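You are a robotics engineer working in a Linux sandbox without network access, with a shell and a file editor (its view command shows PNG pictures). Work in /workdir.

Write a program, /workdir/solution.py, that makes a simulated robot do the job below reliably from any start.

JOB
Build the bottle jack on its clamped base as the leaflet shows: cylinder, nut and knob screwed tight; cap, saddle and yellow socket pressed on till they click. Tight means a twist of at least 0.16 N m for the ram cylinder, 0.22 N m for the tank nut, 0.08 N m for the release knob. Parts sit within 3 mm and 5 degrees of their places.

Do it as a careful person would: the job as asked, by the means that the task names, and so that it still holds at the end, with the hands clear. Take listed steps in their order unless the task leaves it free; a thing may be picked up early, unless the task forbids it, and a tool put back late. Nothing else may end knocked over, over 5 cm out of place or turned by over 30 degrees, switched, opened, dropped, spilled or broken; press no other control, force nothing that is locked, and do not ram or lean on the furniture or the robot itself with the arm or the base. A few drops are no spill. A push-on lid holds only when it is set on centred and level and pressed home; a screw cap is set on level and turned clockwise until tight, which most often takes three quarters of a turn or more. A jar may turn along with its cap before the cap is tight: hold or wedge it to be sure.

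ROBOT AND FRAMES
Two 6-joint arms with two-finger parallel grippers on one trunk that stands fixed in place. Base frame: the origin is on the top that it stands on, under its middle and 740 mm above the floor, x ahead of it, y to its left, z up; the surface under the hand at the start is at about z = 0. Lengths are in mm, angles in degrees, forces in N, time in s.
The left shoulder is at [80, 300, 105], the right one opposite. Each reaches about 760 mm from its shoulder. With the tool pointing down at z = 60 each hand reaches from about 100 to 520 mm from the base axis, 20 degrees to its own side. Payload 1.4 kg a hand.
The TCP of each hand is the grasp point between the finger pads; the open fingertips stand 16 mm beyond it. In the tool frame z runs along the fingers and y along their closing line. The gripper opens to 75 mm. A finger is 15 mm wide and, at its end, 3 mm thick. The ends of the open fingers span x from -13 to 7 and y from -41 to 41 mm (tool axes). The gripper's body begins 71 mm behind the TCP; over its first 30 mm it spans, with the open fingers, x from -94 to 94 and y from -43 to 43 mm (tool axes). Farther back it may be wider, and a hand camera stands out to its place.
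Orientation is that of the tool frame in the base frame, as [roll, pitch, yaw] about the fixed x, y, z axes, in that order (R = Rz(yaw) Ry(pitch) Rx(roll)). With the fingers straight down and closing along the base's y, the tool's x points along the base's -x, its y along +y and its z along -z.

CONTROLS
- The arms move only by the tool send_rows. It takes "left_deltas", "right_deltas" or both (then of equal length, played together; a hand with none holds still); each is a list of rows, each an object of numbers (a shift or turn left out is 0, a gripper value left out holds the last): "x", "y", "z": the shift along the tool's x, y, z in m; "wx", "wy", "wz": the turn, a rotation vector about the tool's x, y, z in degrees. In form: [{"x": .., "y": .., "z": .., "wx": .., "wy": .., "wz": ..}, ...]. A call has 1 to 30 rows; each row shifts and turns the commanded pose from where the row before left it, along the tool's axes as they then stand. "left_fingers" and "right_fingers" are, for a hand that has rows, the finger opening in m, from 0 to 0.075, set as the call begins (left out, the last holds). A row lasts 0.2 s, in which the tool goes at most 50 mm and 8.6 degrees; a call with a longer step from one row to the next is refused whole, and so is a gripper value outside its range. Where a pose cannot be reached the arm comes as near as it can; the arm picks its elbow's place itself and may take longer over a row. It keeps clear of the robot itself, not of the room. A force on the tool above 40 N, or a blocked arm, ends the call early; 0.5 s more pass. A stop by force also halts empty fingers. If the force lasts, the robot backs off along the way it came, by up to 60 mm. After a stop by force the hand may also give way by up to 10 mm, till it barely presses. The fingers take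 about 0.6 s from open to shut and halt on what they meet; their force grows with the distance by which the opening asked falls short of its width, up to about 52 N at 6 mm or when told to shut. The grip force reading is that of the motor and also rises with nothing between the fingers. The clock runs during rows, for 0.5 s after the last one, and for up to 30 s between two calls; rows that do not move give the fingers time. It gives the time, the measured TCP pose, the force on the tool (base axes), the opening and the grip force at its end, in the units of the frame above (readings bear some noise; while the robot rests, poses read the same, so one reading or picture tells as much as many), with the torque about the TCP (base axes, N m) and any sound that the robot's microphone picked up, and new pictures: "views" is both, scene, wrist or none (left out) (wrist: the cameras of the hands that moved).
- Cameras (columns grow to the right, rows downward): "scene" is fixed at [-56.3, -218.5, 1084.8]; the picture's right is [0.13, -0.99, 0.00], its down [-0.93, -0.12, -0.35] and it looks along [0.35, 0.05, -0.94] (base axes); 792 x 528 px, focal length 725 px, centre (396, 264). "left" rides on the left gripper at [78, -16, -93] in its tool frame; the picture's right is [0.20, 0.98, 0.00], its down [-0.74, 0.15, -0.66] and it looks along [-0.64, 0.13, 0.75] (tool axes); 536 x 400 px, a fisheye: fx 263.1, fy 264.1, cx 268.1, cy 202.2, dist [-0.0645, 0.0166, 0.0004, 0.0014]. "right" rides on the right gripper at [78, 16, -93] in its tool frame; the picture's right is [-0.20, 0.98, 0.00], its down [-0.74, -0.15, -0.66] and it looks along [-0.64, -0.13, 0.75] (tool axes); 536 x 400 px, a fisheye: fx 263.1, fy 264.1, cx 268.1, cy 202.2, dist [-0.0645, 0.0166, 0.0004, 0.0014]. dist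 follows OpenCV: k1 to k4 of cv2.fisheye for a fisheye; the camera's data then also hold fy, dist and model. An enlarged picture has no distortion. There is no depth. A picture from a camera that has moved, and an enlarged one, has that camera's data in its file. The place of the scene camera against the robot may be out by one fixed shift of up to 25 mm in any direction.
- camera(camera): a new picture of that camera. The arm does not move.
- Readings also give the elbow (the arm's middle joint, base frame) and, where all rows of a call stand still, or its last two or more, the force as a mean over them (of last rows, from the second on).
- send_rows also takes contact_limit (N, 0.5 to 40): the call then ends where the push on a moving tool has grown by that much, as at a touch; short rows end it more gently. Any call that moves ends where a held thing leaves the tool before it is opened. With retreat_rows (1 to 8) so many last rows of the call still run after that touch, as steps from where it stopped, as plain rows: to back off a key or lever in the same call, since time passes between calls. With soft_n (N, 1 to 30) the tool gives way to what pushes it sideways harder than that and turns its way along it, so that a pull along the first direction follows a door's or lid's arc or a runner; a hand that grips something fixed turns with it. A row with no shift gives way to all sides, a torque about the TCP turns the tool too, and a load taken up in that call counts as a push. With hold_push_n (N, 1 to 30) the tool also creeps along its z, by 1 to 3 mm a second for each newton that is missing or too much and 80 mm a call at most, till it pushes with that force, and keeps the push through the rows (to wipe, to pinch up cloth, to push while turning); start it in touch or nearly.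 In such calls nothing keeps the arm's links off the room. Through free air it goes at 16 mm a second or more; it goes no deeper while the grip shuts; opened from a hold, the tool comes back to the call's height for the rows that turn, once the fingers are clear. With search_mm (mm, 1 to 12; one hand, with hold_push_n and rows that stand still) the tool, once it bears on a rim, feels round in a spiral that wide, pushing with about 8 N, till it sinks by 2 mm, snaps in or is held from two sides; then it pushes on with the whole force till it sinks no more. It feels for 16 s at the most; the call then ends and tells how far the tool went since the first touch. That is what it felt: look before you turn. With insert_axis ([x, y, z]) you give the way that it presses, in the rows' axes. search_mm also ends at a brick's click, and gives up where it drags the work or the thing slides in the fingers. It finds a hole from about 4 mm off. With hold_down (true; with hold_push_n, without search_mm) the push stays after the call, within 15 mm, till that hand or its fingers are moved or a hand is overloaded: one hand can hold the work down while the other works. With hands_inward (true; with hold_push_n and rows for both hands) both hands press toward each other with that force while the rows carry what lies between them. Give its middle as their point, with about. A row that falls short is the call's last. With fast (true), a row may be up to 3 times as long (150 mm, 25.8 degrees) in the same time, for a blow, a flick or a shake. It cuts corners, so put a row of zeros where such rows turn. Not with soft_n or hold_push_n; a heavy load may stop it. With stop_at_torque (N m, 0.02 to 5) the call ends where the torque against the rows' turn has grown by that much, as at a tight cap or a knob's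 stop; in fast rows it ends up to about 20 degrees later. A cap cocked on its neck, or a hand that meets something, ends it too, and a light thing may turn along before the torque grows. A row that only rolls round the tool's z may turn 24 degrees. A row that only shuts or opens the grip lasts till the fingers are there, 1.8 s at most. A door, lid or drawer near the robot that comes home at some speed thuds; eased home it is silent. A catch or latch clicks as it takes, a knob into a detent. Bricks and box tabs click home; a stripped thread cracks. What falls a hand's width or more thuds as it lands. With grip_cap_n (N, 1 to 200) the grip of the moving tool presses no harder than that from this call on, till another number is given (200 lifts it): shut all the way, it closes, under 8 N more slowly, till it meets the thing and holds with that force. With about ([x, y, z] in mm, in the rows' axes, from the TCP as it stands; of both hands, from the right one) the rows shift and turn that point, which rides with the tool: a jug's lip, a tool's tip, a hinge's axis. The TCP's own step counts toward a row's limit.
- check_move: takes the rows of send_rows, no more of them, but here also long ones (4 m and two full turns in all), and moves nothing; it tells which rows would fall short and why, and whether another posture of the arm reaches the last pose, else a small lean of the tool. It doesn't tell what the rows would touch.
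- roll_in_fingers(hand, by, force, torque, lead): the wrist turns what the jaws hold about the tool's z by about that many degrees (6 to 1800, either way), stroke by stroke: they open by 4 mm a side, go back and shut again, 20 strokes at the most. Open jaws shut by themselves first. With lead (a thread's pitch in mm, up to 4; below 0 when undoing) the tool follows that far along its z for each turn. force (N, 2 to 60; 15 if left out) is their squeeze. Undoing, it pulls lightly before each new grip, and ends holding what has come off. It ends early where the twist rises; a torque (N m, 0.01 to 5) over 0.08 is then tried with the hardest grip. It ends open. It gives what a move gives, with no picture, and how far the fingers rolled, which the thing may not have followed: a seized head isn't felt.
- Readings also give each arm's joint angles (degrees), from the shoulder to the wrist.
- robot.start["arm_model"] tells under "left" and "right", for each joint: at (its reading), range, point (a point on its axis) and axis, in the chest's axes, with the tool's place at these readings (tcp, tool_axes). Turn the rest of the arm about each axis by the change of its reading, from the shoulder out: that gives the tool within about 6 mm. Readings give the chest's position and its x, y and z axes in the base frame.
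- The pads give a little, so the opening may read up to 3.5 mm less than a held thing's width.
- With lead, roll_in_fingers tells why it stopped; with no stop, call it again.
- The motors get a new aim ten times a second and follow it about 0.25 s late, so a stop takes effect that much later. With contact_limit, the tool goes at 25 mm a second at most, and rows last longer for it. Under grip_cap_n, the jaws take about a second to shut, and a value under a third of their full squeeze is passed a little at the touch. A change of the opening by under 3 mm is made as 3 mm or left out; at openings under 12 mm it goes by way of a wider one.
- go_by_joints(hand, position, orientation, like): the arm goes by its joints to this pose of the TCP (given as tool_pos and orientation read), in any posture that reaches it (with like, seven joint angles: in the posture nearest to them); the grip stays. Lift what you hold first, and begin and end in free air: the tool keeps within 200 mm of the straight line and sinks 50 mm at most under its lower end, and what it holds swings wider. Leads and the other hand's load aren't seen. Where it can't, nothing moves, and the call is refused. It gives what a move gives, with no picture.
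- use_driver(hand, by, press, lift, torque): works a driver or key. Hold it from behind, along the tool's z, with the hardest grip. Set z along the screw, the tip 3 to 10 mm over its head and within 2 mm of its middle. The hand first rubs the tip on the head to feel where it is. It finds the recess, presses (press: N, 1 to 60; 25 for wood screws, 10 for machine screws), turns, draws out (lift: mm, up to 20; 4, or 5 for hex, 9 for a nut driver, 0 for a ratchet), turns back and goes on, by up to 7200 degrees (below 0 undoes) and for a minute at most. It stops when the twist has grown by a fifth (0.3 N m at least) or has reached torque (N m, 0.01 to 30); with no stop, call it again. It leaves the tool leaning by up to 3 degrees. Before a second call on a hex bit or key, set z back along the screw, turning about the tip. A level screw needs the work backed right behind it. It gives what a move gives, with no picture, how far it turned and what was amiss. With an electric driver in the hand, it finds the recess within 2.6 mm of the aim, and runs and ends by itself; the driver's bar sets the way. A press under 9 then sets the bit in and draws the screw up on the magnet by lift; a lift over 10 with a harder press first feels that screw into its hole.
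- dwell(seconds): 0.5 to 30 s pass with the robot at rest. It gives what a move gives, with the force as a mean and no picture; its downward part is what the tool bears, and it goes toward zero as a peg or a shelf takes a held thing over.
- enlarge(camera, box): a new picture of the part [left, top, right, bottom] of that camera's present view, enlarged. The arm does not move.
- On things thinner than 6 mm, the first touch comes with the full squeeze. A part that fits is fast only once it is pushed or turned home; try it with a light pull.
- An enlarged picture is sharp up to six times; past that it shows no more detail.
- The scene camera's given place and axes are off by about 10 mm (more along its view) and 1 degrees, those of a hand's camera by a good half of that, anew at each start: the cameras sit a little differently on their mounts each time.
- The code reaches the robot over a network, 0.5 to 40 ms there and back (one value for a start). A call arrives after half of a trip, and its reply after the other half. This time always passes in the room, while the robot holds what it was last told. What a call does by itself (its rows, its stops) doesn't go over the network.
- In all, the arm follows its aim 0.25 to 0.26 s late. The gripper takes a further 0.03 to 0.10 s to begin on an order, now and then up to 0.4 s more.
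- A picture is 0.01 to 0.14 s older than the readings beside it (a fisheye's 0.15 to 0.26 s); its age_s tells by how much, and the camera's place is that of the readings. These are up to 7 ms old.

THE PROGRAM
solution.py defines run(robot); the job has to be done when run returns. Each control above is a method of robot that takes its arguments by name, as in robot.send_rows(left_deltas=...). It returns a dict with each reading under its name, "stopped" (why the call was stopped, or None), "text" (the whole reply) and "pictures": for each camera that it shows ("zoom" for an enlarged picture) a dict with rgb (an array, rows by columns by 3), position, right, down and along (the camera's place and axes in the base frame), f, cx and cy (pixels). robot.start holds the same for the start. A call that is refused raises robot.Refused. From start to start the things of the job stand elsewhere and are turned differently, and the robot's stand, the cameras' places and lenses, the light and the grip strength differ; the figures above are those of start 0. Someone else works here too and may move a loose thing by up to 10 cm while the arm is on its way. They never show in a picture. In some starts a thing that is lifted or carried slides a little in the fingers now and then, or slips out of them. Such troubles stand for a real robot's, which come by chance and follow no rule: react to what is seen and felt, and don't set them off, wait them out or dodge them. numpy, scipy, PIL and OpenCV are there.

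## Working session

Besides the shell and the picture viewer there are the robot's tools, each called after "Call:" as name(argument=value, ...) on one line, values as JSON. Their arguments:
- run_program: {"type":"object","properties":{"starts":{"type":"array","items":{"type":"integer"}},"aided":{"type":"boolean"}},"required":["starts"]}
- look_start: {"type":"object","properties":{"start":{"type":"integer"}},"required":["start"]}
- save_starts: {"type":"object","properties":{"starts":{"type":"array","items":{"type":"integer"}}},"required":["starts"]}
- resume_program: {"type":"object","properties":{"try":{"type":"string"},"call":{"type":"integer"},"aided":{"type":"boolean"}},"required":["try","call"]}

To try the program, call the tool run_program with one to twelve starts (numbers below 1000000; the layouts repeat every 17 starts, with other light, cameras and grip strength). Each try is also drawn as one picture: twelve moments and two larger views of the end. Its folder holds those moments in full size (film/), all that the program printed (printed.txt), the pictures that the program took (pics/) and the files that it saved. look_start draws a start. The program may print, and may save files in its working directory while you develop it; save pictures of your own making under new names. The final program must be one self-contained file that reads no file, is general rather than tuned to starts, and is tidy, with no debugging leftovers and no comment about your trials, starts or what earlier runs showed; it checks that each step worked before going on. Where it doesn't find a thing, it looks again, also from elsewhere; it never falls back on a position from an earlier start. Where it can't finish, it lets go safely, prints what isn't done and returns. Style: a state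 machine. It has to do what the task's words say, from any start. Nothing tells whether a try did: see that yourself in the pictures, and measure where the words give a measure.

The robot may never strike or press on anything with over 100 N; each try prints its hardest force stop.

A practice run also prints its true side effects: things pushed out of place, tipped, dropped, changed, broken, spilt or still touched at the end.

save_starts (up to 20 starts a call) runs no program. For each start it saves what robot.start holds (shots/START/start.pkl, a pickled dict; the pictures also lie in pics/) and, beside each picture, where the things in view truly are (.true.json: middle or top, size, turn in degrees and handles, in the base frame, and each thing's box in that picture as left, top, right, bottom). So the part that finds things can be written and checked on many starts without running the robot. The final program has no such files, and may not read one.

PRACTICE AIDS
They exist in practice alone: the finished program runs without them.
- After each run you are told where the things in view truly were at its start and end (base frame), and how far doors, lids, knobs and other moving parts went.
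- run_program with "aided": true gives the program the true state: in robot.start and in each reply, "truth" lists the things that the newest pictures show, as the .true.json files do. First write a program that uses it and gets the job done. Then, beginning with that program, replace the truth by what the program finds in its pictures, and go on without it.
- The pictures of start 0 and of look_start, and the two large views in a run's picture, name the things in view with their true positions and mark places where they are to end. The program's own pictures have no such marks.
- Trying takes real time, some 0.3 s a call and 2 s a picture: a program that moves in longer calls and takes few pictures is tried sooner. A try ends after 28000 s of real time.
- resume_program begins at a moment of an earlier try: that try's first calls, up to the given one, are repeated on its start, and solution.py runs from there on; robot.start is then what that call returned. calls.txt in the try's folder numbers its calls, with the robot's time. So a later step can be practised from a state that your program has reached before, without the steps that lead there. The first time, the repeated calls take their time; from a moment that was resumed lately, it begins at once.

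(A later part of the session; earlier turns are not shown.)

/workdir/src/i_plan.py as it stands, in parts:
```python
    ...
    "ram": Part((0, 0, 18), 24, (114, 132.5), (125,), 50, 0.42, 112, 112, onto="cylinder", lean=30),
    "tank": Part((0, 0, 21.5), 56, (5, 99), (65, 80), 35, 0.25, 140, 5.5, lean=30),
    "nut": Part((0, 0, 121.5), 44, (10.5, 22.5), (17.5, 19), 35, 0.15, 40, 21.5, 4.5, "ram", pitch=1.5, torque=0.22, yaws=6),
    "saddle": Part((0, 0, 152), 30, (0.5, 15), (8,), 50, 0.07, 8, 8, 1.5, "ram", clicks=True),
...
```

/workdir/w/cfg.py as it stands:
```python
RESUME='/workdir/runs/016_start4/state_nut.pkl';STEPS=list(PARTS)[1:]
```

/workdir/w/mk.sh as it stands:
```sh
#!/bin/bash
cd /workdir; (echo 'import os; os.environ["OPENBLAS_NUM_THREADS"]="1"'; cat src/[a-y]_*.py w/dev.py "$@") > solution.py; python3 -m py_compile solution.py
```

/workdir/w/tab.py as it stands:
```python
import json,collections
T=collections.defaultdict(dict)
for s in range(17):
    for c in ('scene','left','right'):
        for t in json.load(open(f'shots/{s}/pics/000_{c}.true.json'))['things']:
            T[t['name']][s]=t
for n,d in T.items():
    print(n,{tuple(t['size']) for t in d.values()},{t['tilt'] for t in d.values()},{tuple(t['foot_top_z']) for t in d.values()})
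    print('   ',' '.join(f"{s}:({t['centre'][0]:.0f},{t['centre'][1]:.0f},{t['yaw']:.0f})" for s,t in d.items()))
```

View /workdir/w/t.png

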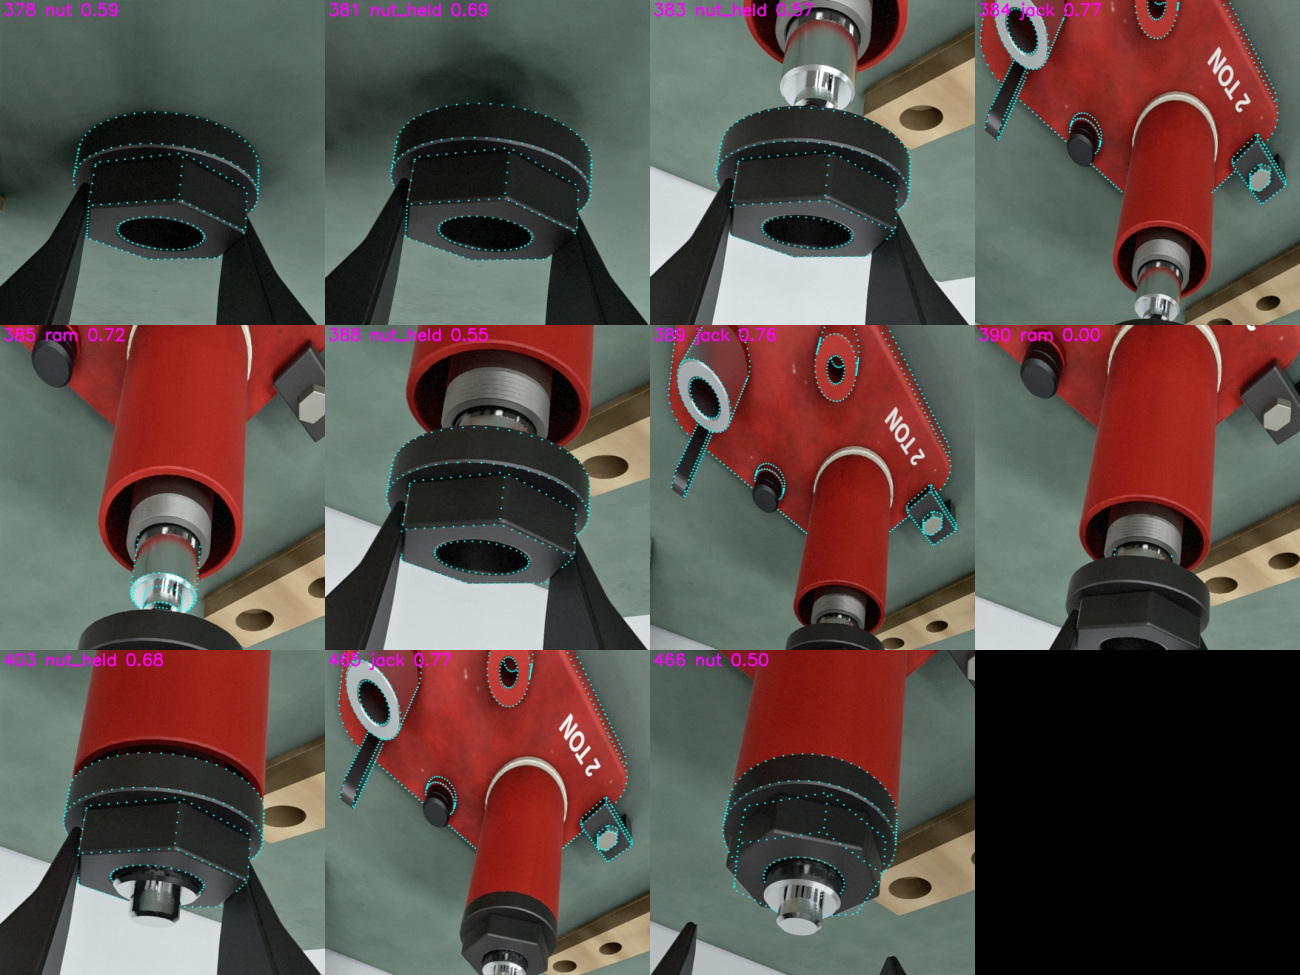

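```bash
cd /workdir && sed -i 's/"nut": Part((0, 0, 121.5)/"nut": Part((0, 0, 122)/; s/"tank": Part((0, 0, 21.5)/"tank": Part((0, 0, 22)/; s/0.25, 140, 5.5/0.25, 139, 4.6/; s/0.15, 40, 21.5, 4.5/0.15, 39, 20.5, 4.5/' src/i_plan.py && echo "RESUME='/workdir/runs/016_start0/state_nut.pkl';STEPS=list(PARTS)[1:]" > w/cfg.py; w/mk.sh w/exp4.py w/cfg.py
```

```text
(no output)
```

Call:
resume_program(try="016_start0", call=351, aided=true)

```text
start 0: the program ran to its end; ended at 729 s after 108 calls; force stops 0; side effects: none; picture: runs/018_start0/film.png
truly, at the start (base frame, mm): tank seal middle [282.0, -246.0, 14.0], turned -81.0 degrees; jack ram middle [345.0, 170.0, 77.0], turned -59.0 degrees; oil tank middle [410.0, 345.0, 50.0], turned -23.0 degrees; pump plunger middle [295.0, 140.0, 36.0], turned -59.0 degrees; overload valve cap middle [285.0, -39.0, 8.0], turned 4.0 degrees; release knob middle [260.0, -119.0, 17.0], turned 131.0 degrees; ram cylinder middle [442.0, -23.0, 56.0], turned 68.0 degrees; tank nut middle [113.0, 35.0, 12.0], turned -74.0 degrees; jack saddle middle [210.0, -67.0, 8.0], turned 104.0 degrees; handle socket middle [484.0, 89.0, 16.0], turned -169.0 degrees; valve stand middle [430.0, -200.0, 11.0], turned -90.0 degrees; tube rack middle [351.0, 174.0, 13.0], turned -59.0 degrees; seal rest middle [282.0, -246.0, 6.0], turned -81.0 degrees; leaflet middle [599.0, -386.0, 133.0], turned -84.0 degrees
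truly, at the end (base frame, mm): tank seal middle [375.0, 36.0, 20.0], turned -14.0 degrees; jack ram middle [374.0, 36.0, 89.0], turned -73.0 degrees; oil tank middle [375.0, 36.0, 72.0], turned -74.0 degrees; pump plunger middle [295.0, 140.0, 36.0], turned -59.0 degrees; overload valve cap middle [408.0, -14.0, 32.0], turned 106.0 degrees; release knob middle [260.0, -119.0, 17.0], turned 131.0 degrees; ram cylinder middle [374.0, 36.0, 74.0], turned 92.0 degrees; tank nut middle [374.0, 36.0, 133.0], turned -45.0 degrees; jack saddle middle [210.0, -67.0, 8.0], turned 104.0 degrees; handle socket middle [484.0, 89.0, 16.0], turned -169.0 degrees; seal rest middle [282.0, -246.0, 6.0], turned -81.0 degrees; valve stand middle [430.0, -200.0, 11.0], turned -90.0 degrees; tube rack middle [351.0, 173.0, 13.0], turned -59.0 degrees; leaflet middle [599.0, -386.0, 133.0], turned -84.0 degrees
```

```bash
cd /workdir && w/lg 018 | grep -E "PLAN|BUILT|stalled|heard|stopped|Error|Setback:|TRUTH|SNAP"; python3 w/tab.py | cut -c1-250
```

```text
351 SNAPSHOT nut 351
353 PLAN nut left -2.44 30.0 28.09 120
390 stalled [0.23 1.51 4.85] -0.0
390 SNAPSHOT nut_set 390
391 TRUTH nut 391 [374.0, 36.0, 138.0] 44.0 0 [126.0, 149.0] {}
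454 TRUTH nut 454 [374.0, 36.0, 133.0] -45.0 0 [122.0, 145.0] {}
456 BUILT nut [-0.05 0.61 0.05 0.24 -0.43 170.25] []
456 SNAPSHOT saddle 456
TypeError: unsupported operand type(s) for -: 'NoneType' and 'float'
tank seal {(58.0, 58.0, 4.0)} {0} {(12.0, 16.0)}
    0:(282,-246,-81) 1:(230,37,-122) 2:(327,-514,-126) 3:(209,-428,-124) 4:(169,-168,-93) 5:(364,-352,-59) 6:(278,-222,-68) 7:(248,-266,-71) 8:(243,-230,-126) 9:(161,-93,-105) 10:(238,-100,-102) 11:(305,-400,-97) 12:(277,-324,-86) 13:(227,-352,-60) 1
jack ram {(24.0, 24.0, 142.0)} {0} {(6.0, 148.0)}
    0:(345,170,-59) 1:(705,211,-139) 2:(404,-8,-83) 3:(387,88,-91) 4:(399,313,-91) 5:(353,250,-119) 6:(283,209,-90) 7:(398,215,-106) 8:(406,132,-94) 9:(372,432,-105) 10:(359,374,-79) 11:(397,150,-96) 12:(282,139,-73) 13:(304,145,-85) 14:(350,281,-111
oil tank {(56.0, 56.0, 100.0)} {0} {(0.0, 100.0)}
    0:(410,345,-23) 1:(490,21,25) 2:(140,-20,-29) 3:(301,1,170) 4:(161,176,-74) 5:(297,393,-1) 6:(481,207,62) 7:(264,346,-97) 8:(333,353,-5) 9:(368,593,179) 10:(508,558,-13) 11:(164,151,-14) 12:(184,-58,-169) 13:(91,55,160) 14:(378,454,-98) 15:(413,4
pump plunger {(12.0, 12.0, 60.0)} {0} {(6.0, 66.0)}
    0:(295,140,-59) 1:(667,255,-139) 2:(347,-15,-83) 3:(329,89,-91) 4:(341,314,-91) 5:(303,278,-119) 6:(225,209,-90) 7:(342,231,-106) 8:(348,135,-94) 9:(316,447,-105) 10:(302,363,-79) 11:(339,156,-96) 12:(226,122,-73) 13:(246,140,-85) 14:(296,302,-11
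overload valve cap {(18.0, 18.0, 15.0)} {0, 25} {(-2.0, 23.0), (0.0, 15.0)}
    0:(285,-39,4) 1:(220,-17,-124) 2:(273,-151,-21) 3:(257,-355,101) 4:(476,182,10) 5:(443,-42,-165) 6:(326,-237,71) 7:(138,-107,178) 8:(421,-114,-178) 9:(324,-54,33) 10:(495,-42,-68) 11:(272,-52,97) 12:(440,-374,158) 13:(213,1,83) 14:(130,-206,63) 1
release knob {(24.0, 24.0, 33.0)} {0, 68} {(-13.0, 31.0), (0.0, 33.0)}
    0:(260,-119,131) 1:(342,276,-96) 2:(233,-250,106) 3:(354,-286,87) 4:(519,-110,119) 5:(520,-167,-141) 6:(272,-57,75) 7:(140,-55,75) 8:(245,41,-109) 9:(164,88,28) 10:(271,171,-144) 11:(338,-286,34) 12:(406,-420,-67) 14:(228,-187,80) 15:(450,-106,6)
ram cylinder {(32.0, 32.0, 112.0)} {0} {(0.0, 112.0)}
    0:(442,-23,68) 1:(477,397,12) 2:(409,101,14) 3:(277,-180,-13) 4:(169,437,34) 5:(332,-125,90) 6:(310,372,106) 7:(445,31,-154) 8:(440,304,49) 9:(535,213,-154) 10:(207,524,140) 11:(210,-63,-19) 12:(403,20,-36) 13:(294,333,96) 14:(430,51,111) 15:(482
tank nut {(56.0, 56.0, 23.0)} {0} {(0.0, 23.0)}
    0:(113,35,-74) 1:(456,270,-17) 2:(331,147,109) 3:(625,129,20) 4:(244,327,95) 5:(248,67,152) 6:(535,337,135) 7:(210,183,-89) 8:(153,125,98) 9:(526,304,122) 10:(173,301,-80) 11:(212,64,-157) 12:(509,217,94) 13:(565,202,-168) 14:(194,117,155) 15:(15
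jack saddle {(30.0, 30.0, 16.0)} {0} {(0.0, 16.0)}
    0:(210,-67,104) 1:(129,61,-152) 2:(120,-479,13) 3:(492,-68,-70) 4:(264,-317,95) 5:(266,-14,71) 6:(512,99,45) 7:(305,-145,-178) 8:(166,-38,-58) 9:(337,44,3) 10:(150,-11,-149) 11:(331,-218,114) 12:(247,-237,-118) 13:(428,16,66) 14:(401,-239,0) 15:(
handle socket {(19.0, 64.0, 32.0)} {0} {(0.0, 32.0)}
    0:(484,89,-169) 1:(370,372,-13) 2:(304,-382,128) 3:(220,-274,-16) 4:(305,-93,53) 5:(157,-188,109) 6:(174,4,-172) 7:(20,-138,-17) 8:(145,-100,67) 9:(325,-228,-116) 10:(90,128,96) 11:(485,13,-52) 12:(477,-69,-112) 13:(248,-470,71) 14:(433,-39,176) 
valve stand {(90.0, 64.0, 22.0)} {0} {(0.0, 22.0)}
    0:(430,-200,-90) 1:(375,-21,-135) 2:(430,-400,-90) 3:(430,-300,-90) 4:(430,-100,-90) 5:(430,-200,-90) 6:(430,-150,-90) 7:(380,-150,-90) 8:(380,-200,-90) 9:(430,0,-90) 10:(430,0,-90) 11:(430,-250,-90) 12:(380,-300,-90) 13:(380,-250,-90) 14:(380,-1
tube rack {(64.0, 186.0, 26.0)} {0} {(0.0, 26.0)}
    0:(351,174,-59) 1:(709,206,-139) 2:(411,-7,-83) 3:(394,87,-91) 4:(406,313,-91) 5:(359,246,-119) 6:(290,209,-90) 7:(405,213,-106) 8:(413,131,-94) 9:(379,430,-105) 10:(366,375,-79) 11:(404,149,-96) 12:(288,142,-73) 13:(311,146,-85) 14:(357,278,-111
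seal rest {(80.0, 72.0, 12.0)} {0} {(0.0, 12.0)}
    0:(282,-246,-81) 1:(230,37,-122) 2:(327,-514,-126) 3:(209,-428,-124) 4:(169,-168,-93) 5:(364,-352,-59) 6:(278,-222,-68) 7:(248,-266,-71) 8:(243,-230,-126) 9:(161,-93,-105) 10:(238,-100,-102) 11:(305,-400,-97) 12:(277,-324,-86) 13:(227,-352,-60) 1
leaflet {(420.0, 193.0, 265.0)} {0} {(0.0, 265.0)}
    0:(599,-386,-84) 1:(457,-236,-136) 2:(591,-453,-93) 3:(614,-405,-85) 4:(659,-187,-88) 5:(661,-202,-92) 6:(599,-186,-95) 7:(534,-219,-91) 8:(575,-297,-94) 9:(592,-185,-94) 10:(640,-80,-85) 11:(608,-281,-97) 12:(593,-401,-86) 13:(592,-312,-94) 14:(
```

```bash
cd /workdir; wc -l src/*.py w/*.py; cat w/mk.sh
```

```text
    94 src/a_geom.py
   173 src/b_shape.py
   185 src/c_pic.py
    85 src/d_kin.py
    72 src/e_models.py
   149 src/f_rig.py
   299 src/g_arm.py
   170 src/h_cell.py
   182 src/i_plan.py
   189 src/k_work.py
    11 w/a1.py
    60 w/a2.py
    15 w/a3.py
    12 w/a4.py
    14 w/a5.py
    52 w/armfit.py
    18 w/base0.py
    16 w/basefit.py
    10 w/basefit2.py
    29 w/basefit3.py
    22 w/basem.py
     1 w/cfg.py
    51 w/dev.py
    35 w/dims.py
    37 w/exp1.py
    33 w/exp2.py
    31 w/exp3.py
    48 w/exp4.py
    16 w/exp5.py
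    31 w/exp_util.py
    27 w/fake.py
    17 w/fing0.py
    22 w/fing1.py
    18 w/fing2.py
    18 w/kin0.py
    12 w/lay.py
     6 w/ld.py
    28 w/lib.py
    12 w/mont.py
     7 w/ov.py
     9 w/tab.py
  2316 total
#!/bin/bash
cd /workdir; (echo 'import os; os.environ["OPENBLAS_NUM_THREADS"]="1"'; cat src/[a-y]_*.py w/dev.py "$@") > solution.py; python3 -m py_compile solution.py
```

```bash
cd /workdir; cat src/a_geom.py src/b_shape.py src/c_pic.py
```

```text
import dataclasses
import functools
import itertools
import math
import re

import cv2
import numpy as np
from scipy.spatial import ConvexHull
from scipy.spatial.distance import cdist
from scipy.spatial.transform import Rotation

EX, EY, EZ = np.eye(3)
HANDS = ("left", "right")


# ---------------------------------------------------------------------------
# Poses (4 x 4 matrices, mm) and twists (shift in mm, then turn in degrees)
# ---------------------------------------------------------------------------

def unit(v):
    v = np.asarray(v, float)
    return v / np.maximum(np.linalg.norm(v, axis=-1, keepdims=True), 1e-12)


def norm(v):
    return float(np.linalg.norm(v))


def rot(vector_deg):
    return cv2.Rodrigues(np.radians(np.asarray(vector_deg, float)))[0]


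def rotvec(R):
    return Rotation.from_matrix(R[:3, :3]).as_rotvec(degrees=True)


def pose(p=(0, 0, 0), R=None):
    T = np.eye(4)
    T[:3, 3] = p
    if R is not None:
        T[:3, :3] = R
    return T


def spin(degrees):
    return pose(R=rot(EZ * degrees))


def inv(T):
    return pose(-T[:3, :3].T @ T[:3, 3], T[:3, :3].T)


def apply(T, X):
    return np.asarray(X, float) @ T[:3, :3].T + T[:3, 3]


def shifted(T, d):
    return pose(T[:3, 3] + d, T[:3, :3])


def twisted(T, twist):
    """T shifted, and turned about its own origin, along the parent's axes."""
    return pose(T[:3, 3] + twist[:3], rot(twist[3:]) @ T[:3, :3])


def twist_between(A, B):
    return np.r_[B[:3, 3] - A[:3, 3], rotvec(B[:3, :3] @ A[:3, :3].T)]


def angle_between(a, b):
    return math.degrees(math.acos(float(np.clip(unit(a) @ unit(b), -1, 1))))


def swing(a, b):
    """The shortest turn that takes direction a to direction b."""
    axis = np.cross(a, b)
    if norm(axis) < 1e-9:
        axis = np.cross(a, EX if abs(a[0]) < 0.9 else EY)
    return rot(unit(axis) * angle_between(a, b))


def heading(v):
    return math.degrees(math.atan2(v[1], v[0]))


def wrap(degrees):
    return (degrees + 180.0) % 360.0 - 180.0


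def skew(v):
    return np.array([[0, -v[2], v[1]], [v[2], 0, -v[0]], [-v[1], v[0], 0.0]])


# ---------------------------------------------------------------------------
# Solids: a distance field (for sight lines and clearance) and their edges
# ---------------------------------------------------------------------------

def edge_rows(points, tangents, roundness=0.0):
    """Edge samples: point, tangent, and the radius of the surface around it."""
    points = np.atleast_2d(points)
    rows = np.zeros((len(points), 7))
    rows[:, :3], rows[:, 3:6], rows[:, 6] = points, tangents, roundness
    return np.vstack([rows, rows * [1, 1, 1, 1, 1, 1, -1]]) if roundness else rows


def line_edges(a, b, roundness=0.0, step=2.5):
    a, b = np.asarray(a, float), np.asarray(b, float)
    n = max(1, int(round(norm(b - a) / step)))
    return edge_rows(a + np.outer((np.arange(n) + 0.5) / n, b - a), unit(b - a), roundness)


def circle_edges(r, z, at=(0, 0), start=0.0, sweep=360.0, roundness=0.0):
    n = max(3, int((20 + 1.6 * round(r)) * sweep / 360))
    a = np.radians(start + sweep * (np.arange(n) + 0.5) / n)
    c, s = np.cos(a), np.sin(a)
    return edge_rows(np.c_[at[0] + r * c, at[1] + r * s, np.full(n, z)], np.c_[-s, c, 0 * c], roundness)


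class Round:
    """An upright cylinder, cone or tube."""

    def __init__(self, z0, z1, r, top=None, bore=0.0, at=(0, 0), frame=None):
        self.z0, self.z1, self.r0, self.r1 = z0, z1, r, r if top is None else top
        self.bore, self.at, self.frame = bore, at, frame

    def distance(self, X):
        r = np.hypot(X[..., 0] - self.at[0], X[..., 1] - self.at[1])
        z = X[..., 2]
        side = r - self.r0
        if self.r1 != self.r0:
            side = side - (self.r1 - self.r0) * np.clip((z - self.z0) / (self.z1 - self.z0), 0, 1)
        if self.bore:
            side = np.maximum(side, self.bore - r)
        return extruded(side, z, self.z0, self.z1)

    def blocks(self, X, D, margin):
        t0, t1 = between_heights(X, D, self.z0 - margin, self.z1 + margin)
        P, D = X[:, :2] - self.at, D[:, :2]
        nearest = np.clip(-(P * D).sum(1) / ((D * D).sum(1) + 1e-9), t0, t1)
        hit = (t0 < t1) & (np.hypot(*(P + nearest[:, None] * D).T) < min(self.r0, self.r1) + margin)
        return hit & leaves_bore(P, D, t0, t1, self.bore - margin) if self.bore else hit

    def edges(self):
        rows = [circle_edges(self.r0, self.z0, self.at), circle_edges(self.r1, self.z1, self.at)]
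        if self.bore:
            rows += [circle_edges(self.bore, z, self.at) for z in (self.z0, self.z1)]
        if self.r0 == self.r1:
            step = 2.5 if self.z1 - self.z0 > 30 else 1.2
            rows.append(line_edges((*self.at, self.z0), (*self.at, self.z1), self.r0, step))
        return np.vstack(rows)


class Hull:
    """A convex solid on these corners, with edges between the listed pairs, and perhaps a bore along z."""

    def __init__(self, corners, lines=(), bore=0.0, frame=None):
        self.corners, self.lines, self.bore, self.frame = np.array(corners, float), lines, bore, frame
        planes = np.unique(np.round(ConvexHull(self.corners).equations, 5), axis=0)
        self.normals, self.offsets = planes[:, :3].T, -planes[:, 3]

    def distance(self, X):
        d = (X @ self.normals - self.offsets).max(-1)
        return np.maximum(d, self.bore - np.hypot(X[..., 0], X[..., 1])) if self.bore else d

    def blocks(self, X, D, margin):
        rate = D @ self.normals + 1e-12
        t = (self.offsets + margin - X @ self.normals) / rate
        t0, t1 = np.where(rate < 0, t, 0).max(1).clip(0, 2), np.where(rate > 0, t, 1).min(1).clip(-1, 1)
        return (t0 < t1) & leaves_bore(X[:, :2], D[:, :2], t0, t1, self.bore - margin) if self.bore else t0 < t1

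    def edges(self):
        rows = [line_edges(self.corners[a], self.corners[b]) for a, b in self.lines]
        if self.bore:
            rows.append(circle_edges(self.bore, self.corners[:, 2].max()))
        return np.vstack(rows + [np.zeros((0, 7))])


def prism(outline, z0, z1, smooth=False, **more):
    n = len(outline)
    lines = [(k + level, (k + 1) % n + level) for k in range(n) for level in (0, n)]
    lines += [] if smooth else [(k, k + n) for k in range(n)]
    return Hull([(*xy, z) for z in (z0, z1) for xy in outline], lines, **more)


def box(x0, x1, y0, y1, z0, z1, **more):
    return prism([(x0, y0), (x1, y0), (x1, y1), (x0, y1)], z0, z1, **more)


def rounded(x0, x1, y0, y1, r):
    """The outline of a rectangle with rounded corners."""
    centres = ((x1 - r, y1 - r), (x0 + r, y1 - r), (x0 + r, y0 + r), (x1 - r, y0 + r))
    return [(x + r * math.cos(a), y + r * math.sin(a)) for k, (x, y) in enumerate(centres)
            for a in np.linspace(k, k + 1, 7 if r > 8 else 4) * math.pi / 2]


def extruded(side, z, z0, z1):
    ends = np.maximum(z0 - z, z - z1)
    return np.hypot(np.maximum(side, 0), np.maximum(ends, 0)) + np.minimum(np.maximum(side, ends), 0)


def between_heights(X, D, z0, z1):
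    """The stretch of each line from X to X + D that lies between two heights."""
    rate = D[:, 2] + 1e-12
    a, b = (z0 - X[:, 2]) / rate, (z1 - X[:, 2]) / rate
    return np.maximum(np.minimum(a, b), 0), np.minimum(np.maximum(a, b), 1)


def leaves_bore(P, D, t0, t1, bore):
    return np.maximum(np.hypot(*(P + t0[:, None] * D).T), np.hypot(*(P + t1[:, None] * D).T)) > bore


def hexagon(across_flats, at=(0, 0), start=0.0):
    a = np.radians(start + 60 * np.arange(6))
    return np.c_[np.cos(a), np.sin(a)] * across_flats / math.sqrt(3) + at


class Shape:
    """A rigid thing made of solids."""

    def __init__(self, *solids):
        self.solids = [(s, None if s.frame is None else inv(s.frame)) for s in solids]
        self.last_view = None
        rows = []
        for solid in solids:
            e = solid.edges()
            if solid.frame is not None:
                e[:, :3], e[:, 3:6] = apply(solid.frame, e[:, :3]), e[:, 3:6] @ solid.frame[:3, :3].T
            rows.append(e)
        self.rows = np.vstack(rows)
        reach = np.abs(self.rows[:, 6:]) * np.sqrt(np.maximum(1 - self.rows[:, 3:6] ** 2, 0))
        self.low, self.high = (self.rows[:, :3] - reach).min(0), (self.rows[:, :3] + reach).max(0)
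        self.middle, self.radius = (self.low + self.high) / 2, norm(self.high - self.low) / 2
        self.corners = np.array([[(self.low, self.high)[k >> i & 1][i] for i in range(3)] for k in range(8)])

    def distance(self, X, within=1.0):
        """Signed distance of points in the shape's frame; exact up to `within`."""
        d = np.maximum(self.low - X, X - self.high).max(-1)
        near = d < within
        if near.any():
            Y = X[near]
            d[near] = np.min([s.distance(Y if back is None else apply(back, Y)) for s, back in self.solids], 0)
        return d

    def hides(self, X, eye, margin=-0.12):
        """Which of these points the shape covers from the eye."""
        hit, D = np.zeros(len(X), bool), eye - X
        for solid, back in self.solids:
            hit |= solid.blocks(*((X, D) if back is None else (apply(back, X), D @ back[:3, :3].T)), margin)
        return hit

    def outline(self, eye):
        """Points and tangents of all edges, as they appear from the eye."""
        X, T, r = self.rows[:, :3], self.rows[:, 3:6], self.rows[:, 6:]
        to_eye = eye - X
        to_eye -= T * (to_eye * T).sum(1, keepdims=True)
        far = np.maximum(np.linalg.norm(to_eye, axis=1, keepdims=True), np.abs(r) + 1e-6)
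        s = np.abs(r) / far
        return X + (r * np.sqrt(1 - s * s) * np.cross(T, to_eye) + np.abs(r) * s * to_eye) / far, T

    def visible_edges(self, eye):
        X, T = self.outline(eye)
        if self.last_view is None or norm(eye - self.last_view[0]) > 0.015 * norm(eye - self.middle):
            self.last_view = eye, ~self.hides(X, eye) & (self.distance(X) > -0.12)
        return X[self.last_view[1]], T[self.last_view[1]]


# ---------------------------------------------------------------------------
# Pictures, and fitting a shape's edges to them
# ---------------------------------------------------------------------------

class Picture:
    """An undistorted picture; points are given in its camera's frame."""

    def __init__(self, data, sharpest=math.inf):
        scale = max(0.5, min(1.0, math.ceil(8 * min(sharpest / data["f"], 1)) / 8))
        self.rgb = cv2.resize(np.ascontiguousarray(data["rgb"]), None, fx=scale, fy=scale, interpolation=cv2.INTER_AREA)
        self.f, self.centre = scale * data["f"], scale * np.array([data["cx"], data["cy"]]) - 0.5
        self.size = np.array(self.rgb.shape[1::-1])
        self.told = camera_pose(data)
        self.tone = cv2.GaussianBlur(np.sqrt(self.rgb.astype(np.float32) + 12) * 20, (0, 0), 0.8)
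        self.maps = {}
        self.grain = max(0.25, float(np.median(np.linalg.norm(np.diff(self.tone[::4], axis=1), axis=2))))

    def project(self, X):
        return self.centre + self.f * X[..., :2] / np.maximum(X[..., 2:], 1.0)

    def ray(self, uv):
        xy = (np.asarray(uv, float) - self.centre) / self.f
        return unit(np.concatenate([xy, np.ones_like(xy[..., :1])], -1))

    def contains(self, uv, border=3):
        return ((uv >= border) & (uv <= self.size - 1 - border)).all(-1)

    def edge_normals(self, X, T):
        along = unit(self.project(X + 0.1 * T) - self.project(X))
        return np.c_[-along[:, 1], along[:, 0]]

    def edge_profiles(self, uv, normals, reach):
        """How clearly an edge runs across each normal, from -reach to reach pixels (0 to 1), and its slope."""
        steps = np.arange(-reach - 1, reach + 2)
        along = np.c_[normals[:, 1], -normals[:, 0]]
        lines = []
        for side in (-2.0, 0.0, 2.0):
            at = (uv[:, None] + steps[:, None] * normals[:, None] + side * along[:, None]).astype(np.float32)
            lines.append(cv2.remap(self.tone, at, None, cv2.INTER_LINEAR, borderMode=cv2.BORDER_REPLICATE))
        mean = sum(lines) / 3
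        across = np.linalg.norm(mean[:, 2:] - mean[:, :-2], axis=2) / 2
        lengthwise = np.linalg.norm(lines[2] - lines[0], axis=2)[:, 1:-1] / 4
        return across ** 2 / (across ** 2 + 6 * lengthwise ** 2 + (1.6 * self.grain) ** 2), across

    def nearest_edges(self, uv, normals, spread):
        """Offset along each normal to the likeliest edge, and how clear that edge is."""
        reach = int(2.5 * spread + 2)
        clear, slope = self.edge_profiles(uv, normals, reach)
        steps = np.arange(-reach + 1, reach)
        before, here, after = slope[:, :-2], slope[:, 1:-1], slope[:, 2:]
        worth = clear[:, 1:-1] * here ** 0.5 * np.exp(-0.5 * (steps / (spread + 0.7)) ** 2)
        worth *= (here >= before) & (here > after)
        i, k = np.arange(len(uv)), worth.argmax(1)
        bend = np.minimum(before[i, k] - 2 * here[i, k] + after[i, k], -1e-6)
        offset = steps[k] + np.clip(0.5 * (before[i, k] - after[i, k]) / bend, -0.5, 0.5)
        return offset, np.where(worth[i, k] > 0, clear[i, k + 1], 0.0)

    def direction_maps(self, shrink):
        """For each of twelve directions, a small map of how clearly an edge faces that way."""
        if shrink not in self.maps:
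            w, h = self.size // shrink
            small = cv2.resize(self.tone[:h * shrink, :w * shrink], (w, h), interpolation=cv2.INTER_AREA)
            gx, gy = (cv2.Sobel(small, -1, *d, scale=0.125) for d in ((1, 0), (0, 1)))
            xx, xy, yy = (gx * gx).sum(2), (gx * gy).sum(2), (gy * gy).sum(2)
            energy = xx + yy + 2.5 ** 2 + self.grain ** 2
            maps = []
            for a in np.arange(12) * math.pi / 6:
                facing = np.maximum((xx - yy) * math.cos(a) + 2 * xy * math.sin(a), 0) / energy
                m = (facing * facing / np.maximum((xx + yy) / energy, 1e-3)).astype(np.float32)
                maps.append(cv2.GaussianBlur(m, (0, 0), 0.7))
            busy = cv2.GaussianBlur(sum(maps) / 12, (0, 0), 2.5)
            self.maps[shrink] = np.array(maps) - 0.7 * busy
        return self.maps[shrink]

    def shift_scores(self, uv, normals, shrink, reach):
        """Mean edge support of these samples for every shift within reach (in shrunk pixels)."""
        maps = np.pad(self.direction_maps(shrink), ((0, 0), (2 * reach + 1,) * 2, (2 * reach + 1,) * 2))
        cells = np.round((uv + 0.5) / shrink - 0.5).astype(int) + reach + 1
        facing = np.round(np.arctan2(normals[:, 1], normals[:, 0]) * 12 / math.pi).astype(int) % 12
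        n = 2 * reach + 1
        total = np.zeros((n, n), np.float32)
        for (u, v), k in zip(cells, facing):
            if 0 <= u <= maps.shape[2] - n and 0 <= v <= maps.shape[1] - n:
                total += maps[k, v:v + n, u:u + n]
        return total / max(len(uv), 1)


def camera_pose(data):
    U, _, V = np.linalg.svd(np.column_stack([data["right"], data["down"], data["along"]]))
    return pose(data["position"], U @ V)


class Fit:
    """A shape's pose in a picture's camera frame, refined on the picture's edges.

    `guess` and `cov` are the prior. `hidden(X)` tells which points other things cover.
    """

    def __init__(self, picture, shape, guess, cov, hidden=None):
        self.picture, self.shape, self.guess, self.hidden = picture, shape, guess, hidden
        self.prior = np.linalg.inv(cov)
        self.T, self.info, self.pull = guess, np.zeros((6, 6)), np.zeros(6)
        self.score, self.share = 0.0, 0.0

    def samples(self, T, covered=True):
        X, tangents = self.shape.visible_edges(inv(T)[:3, 3])
        X, tangents = apply(T, X), tangents @ T[:3, :3].T
        keep = (X[:, 2] > 15) & (np.abs((unit(X) * tangents).sum(1)) < 0.985)
        if covered:
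            keep &= self.picture.contains(self.picture.project(X))
            if self.hidden and keep.any():
                keep[keep] = ~self.hidden(X[keep])
            self.share = float(keep.mean()) if len(keep) else 0.0
        return X[keep], self.picture.edge_normals(X[keep], tangents[keep])

    def jacobian(self, X, normals, T):
        g = np.c_[normals, -(normals * X[:, :2]).sum(1) / X[:, 2]] * (self.picture.f / X[:, 2:])
        return np.c_[g, np.radians(np.cross(X - T[:3, 3], g))]

    def solve(self, J, offsets, weights, T):
        info = (J.T * weights) @ J
        pull = (J.T * weights) @ offsets
        return np.linalg.solve(info + self.prior, pull - self.prior @ twist_between(self.guess, T)), info, pull

    def refine(self, spreads=(4, 2.5, 1.5, 1, 0.8)):
        for spread in spreads:
            X, normals = self.samples(self.T)
            if len(X) < 12:
                self.score = 0.0
                return self
            offsets, clear = self.picture.nearest_edges(self.picture.project(X), normals, spread)
            J, left = self.jacobian(X, normals, self.T), offsets
            trust = 1 / (0.6 ** 2 + 0.07 ** 2 * len(X))
            for width in (1.5, 0.9, 0.6, 0.45):
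                agree = clear / (1 + (left / (width * spread + 0.5)) ** 2) ** 2
                step, self.info, pull = self.solve(J, offsets, agree * trust, self.T)
                left = offsets - J @ step
            self.T, self.pull = twisted(self.T, step), pull - self.info @ step
            self.score = float(np.mean(clear * np.exp(-0.5 * (left / 1.3) ** 2)))
        return self

    def starts(self, variants, count):
        """The likeliest poses, found by sliding the outline of each variant over the picture."""
        picture, found = self.picture, []
        middle = apply(self.guess, self.shape.middle)
        J = self.jacobian(np.array([middle, middle]), np.eye(2), self.guess)
        extent = picture.f * self.shape.radius / max(middle[2], 30)
        shrink = int(np.clip(extent / 35, 1, 5))
        cov = J @ np.linalg.solve(self.prior, J.T) / shrink ** 2 + np.eye(2)
        reach = int(min(3.2 * math.sqrt(cov.diagonal().max()), 260 / shrink))
        shifts = np.stack(np.meshgrid(*[np.arange(-reach, reach + 1)] * 2), -1)
        unlikely = 0.008 * ((shifts @ np.linalg.inv(cov)) * shifts).sum(-1)
        for T in variants:
            X, normals = self.samples(T, covered=reach < 15)
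            if len(X) < 12:
                continue
            X, normals = X[::len(X) // 250 + 1], normals[::len(X) // 250 + 1]
            scores = picture.shift_scores(picture.project(X), normals, shrink, reach) - unlikely
            peaks = np.argwhere(scores >= cv2.dilate(scores, np.ones((5, 5))))
            for v, u in peaks[np.argsort(-scores[tuple(peaks.T)])[:count]]:
                gain = np.linalg.solve(self.prior, J.T) @ np.linalg.inv((cov - 0.99 * np.eye(2)) * shrink ** 2)
                found.append((scores[v, u], twisted(T, gain @ (shifts[v, u] * shrink))))
        found.sort(key=lambda f: -f[0])
        return [T for score, T in found[:count] if score > 0.75 * found[0][0]], shrink

    def search(self, variants=None, count=3):
        """The best of the fits from several starts."""
        starts, shrink = self.starts(variants or [self.guess], count)
        best = None
        for self.T in starts:
            self.refine([2.0 * shrink, 1.3 * shrink, 0.8 * shrink + 0.5, 0.4 * shrink + 0.6])
            off = twist_between(self.guess, self.T)
            merit = self.score * min(1.0, 0.6 + self.share) - 0.003 * off @ self.prior @ off
            if best is None or merit > best[0]:
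                best = merit, self.T
        if best is None:
            return self
        self.T = best[1]
        return self.refine((1.5, 1, 0.8))


def spreads(*sigmas):
    return np.diag(np.square(np.array(sigmas, float)))
```

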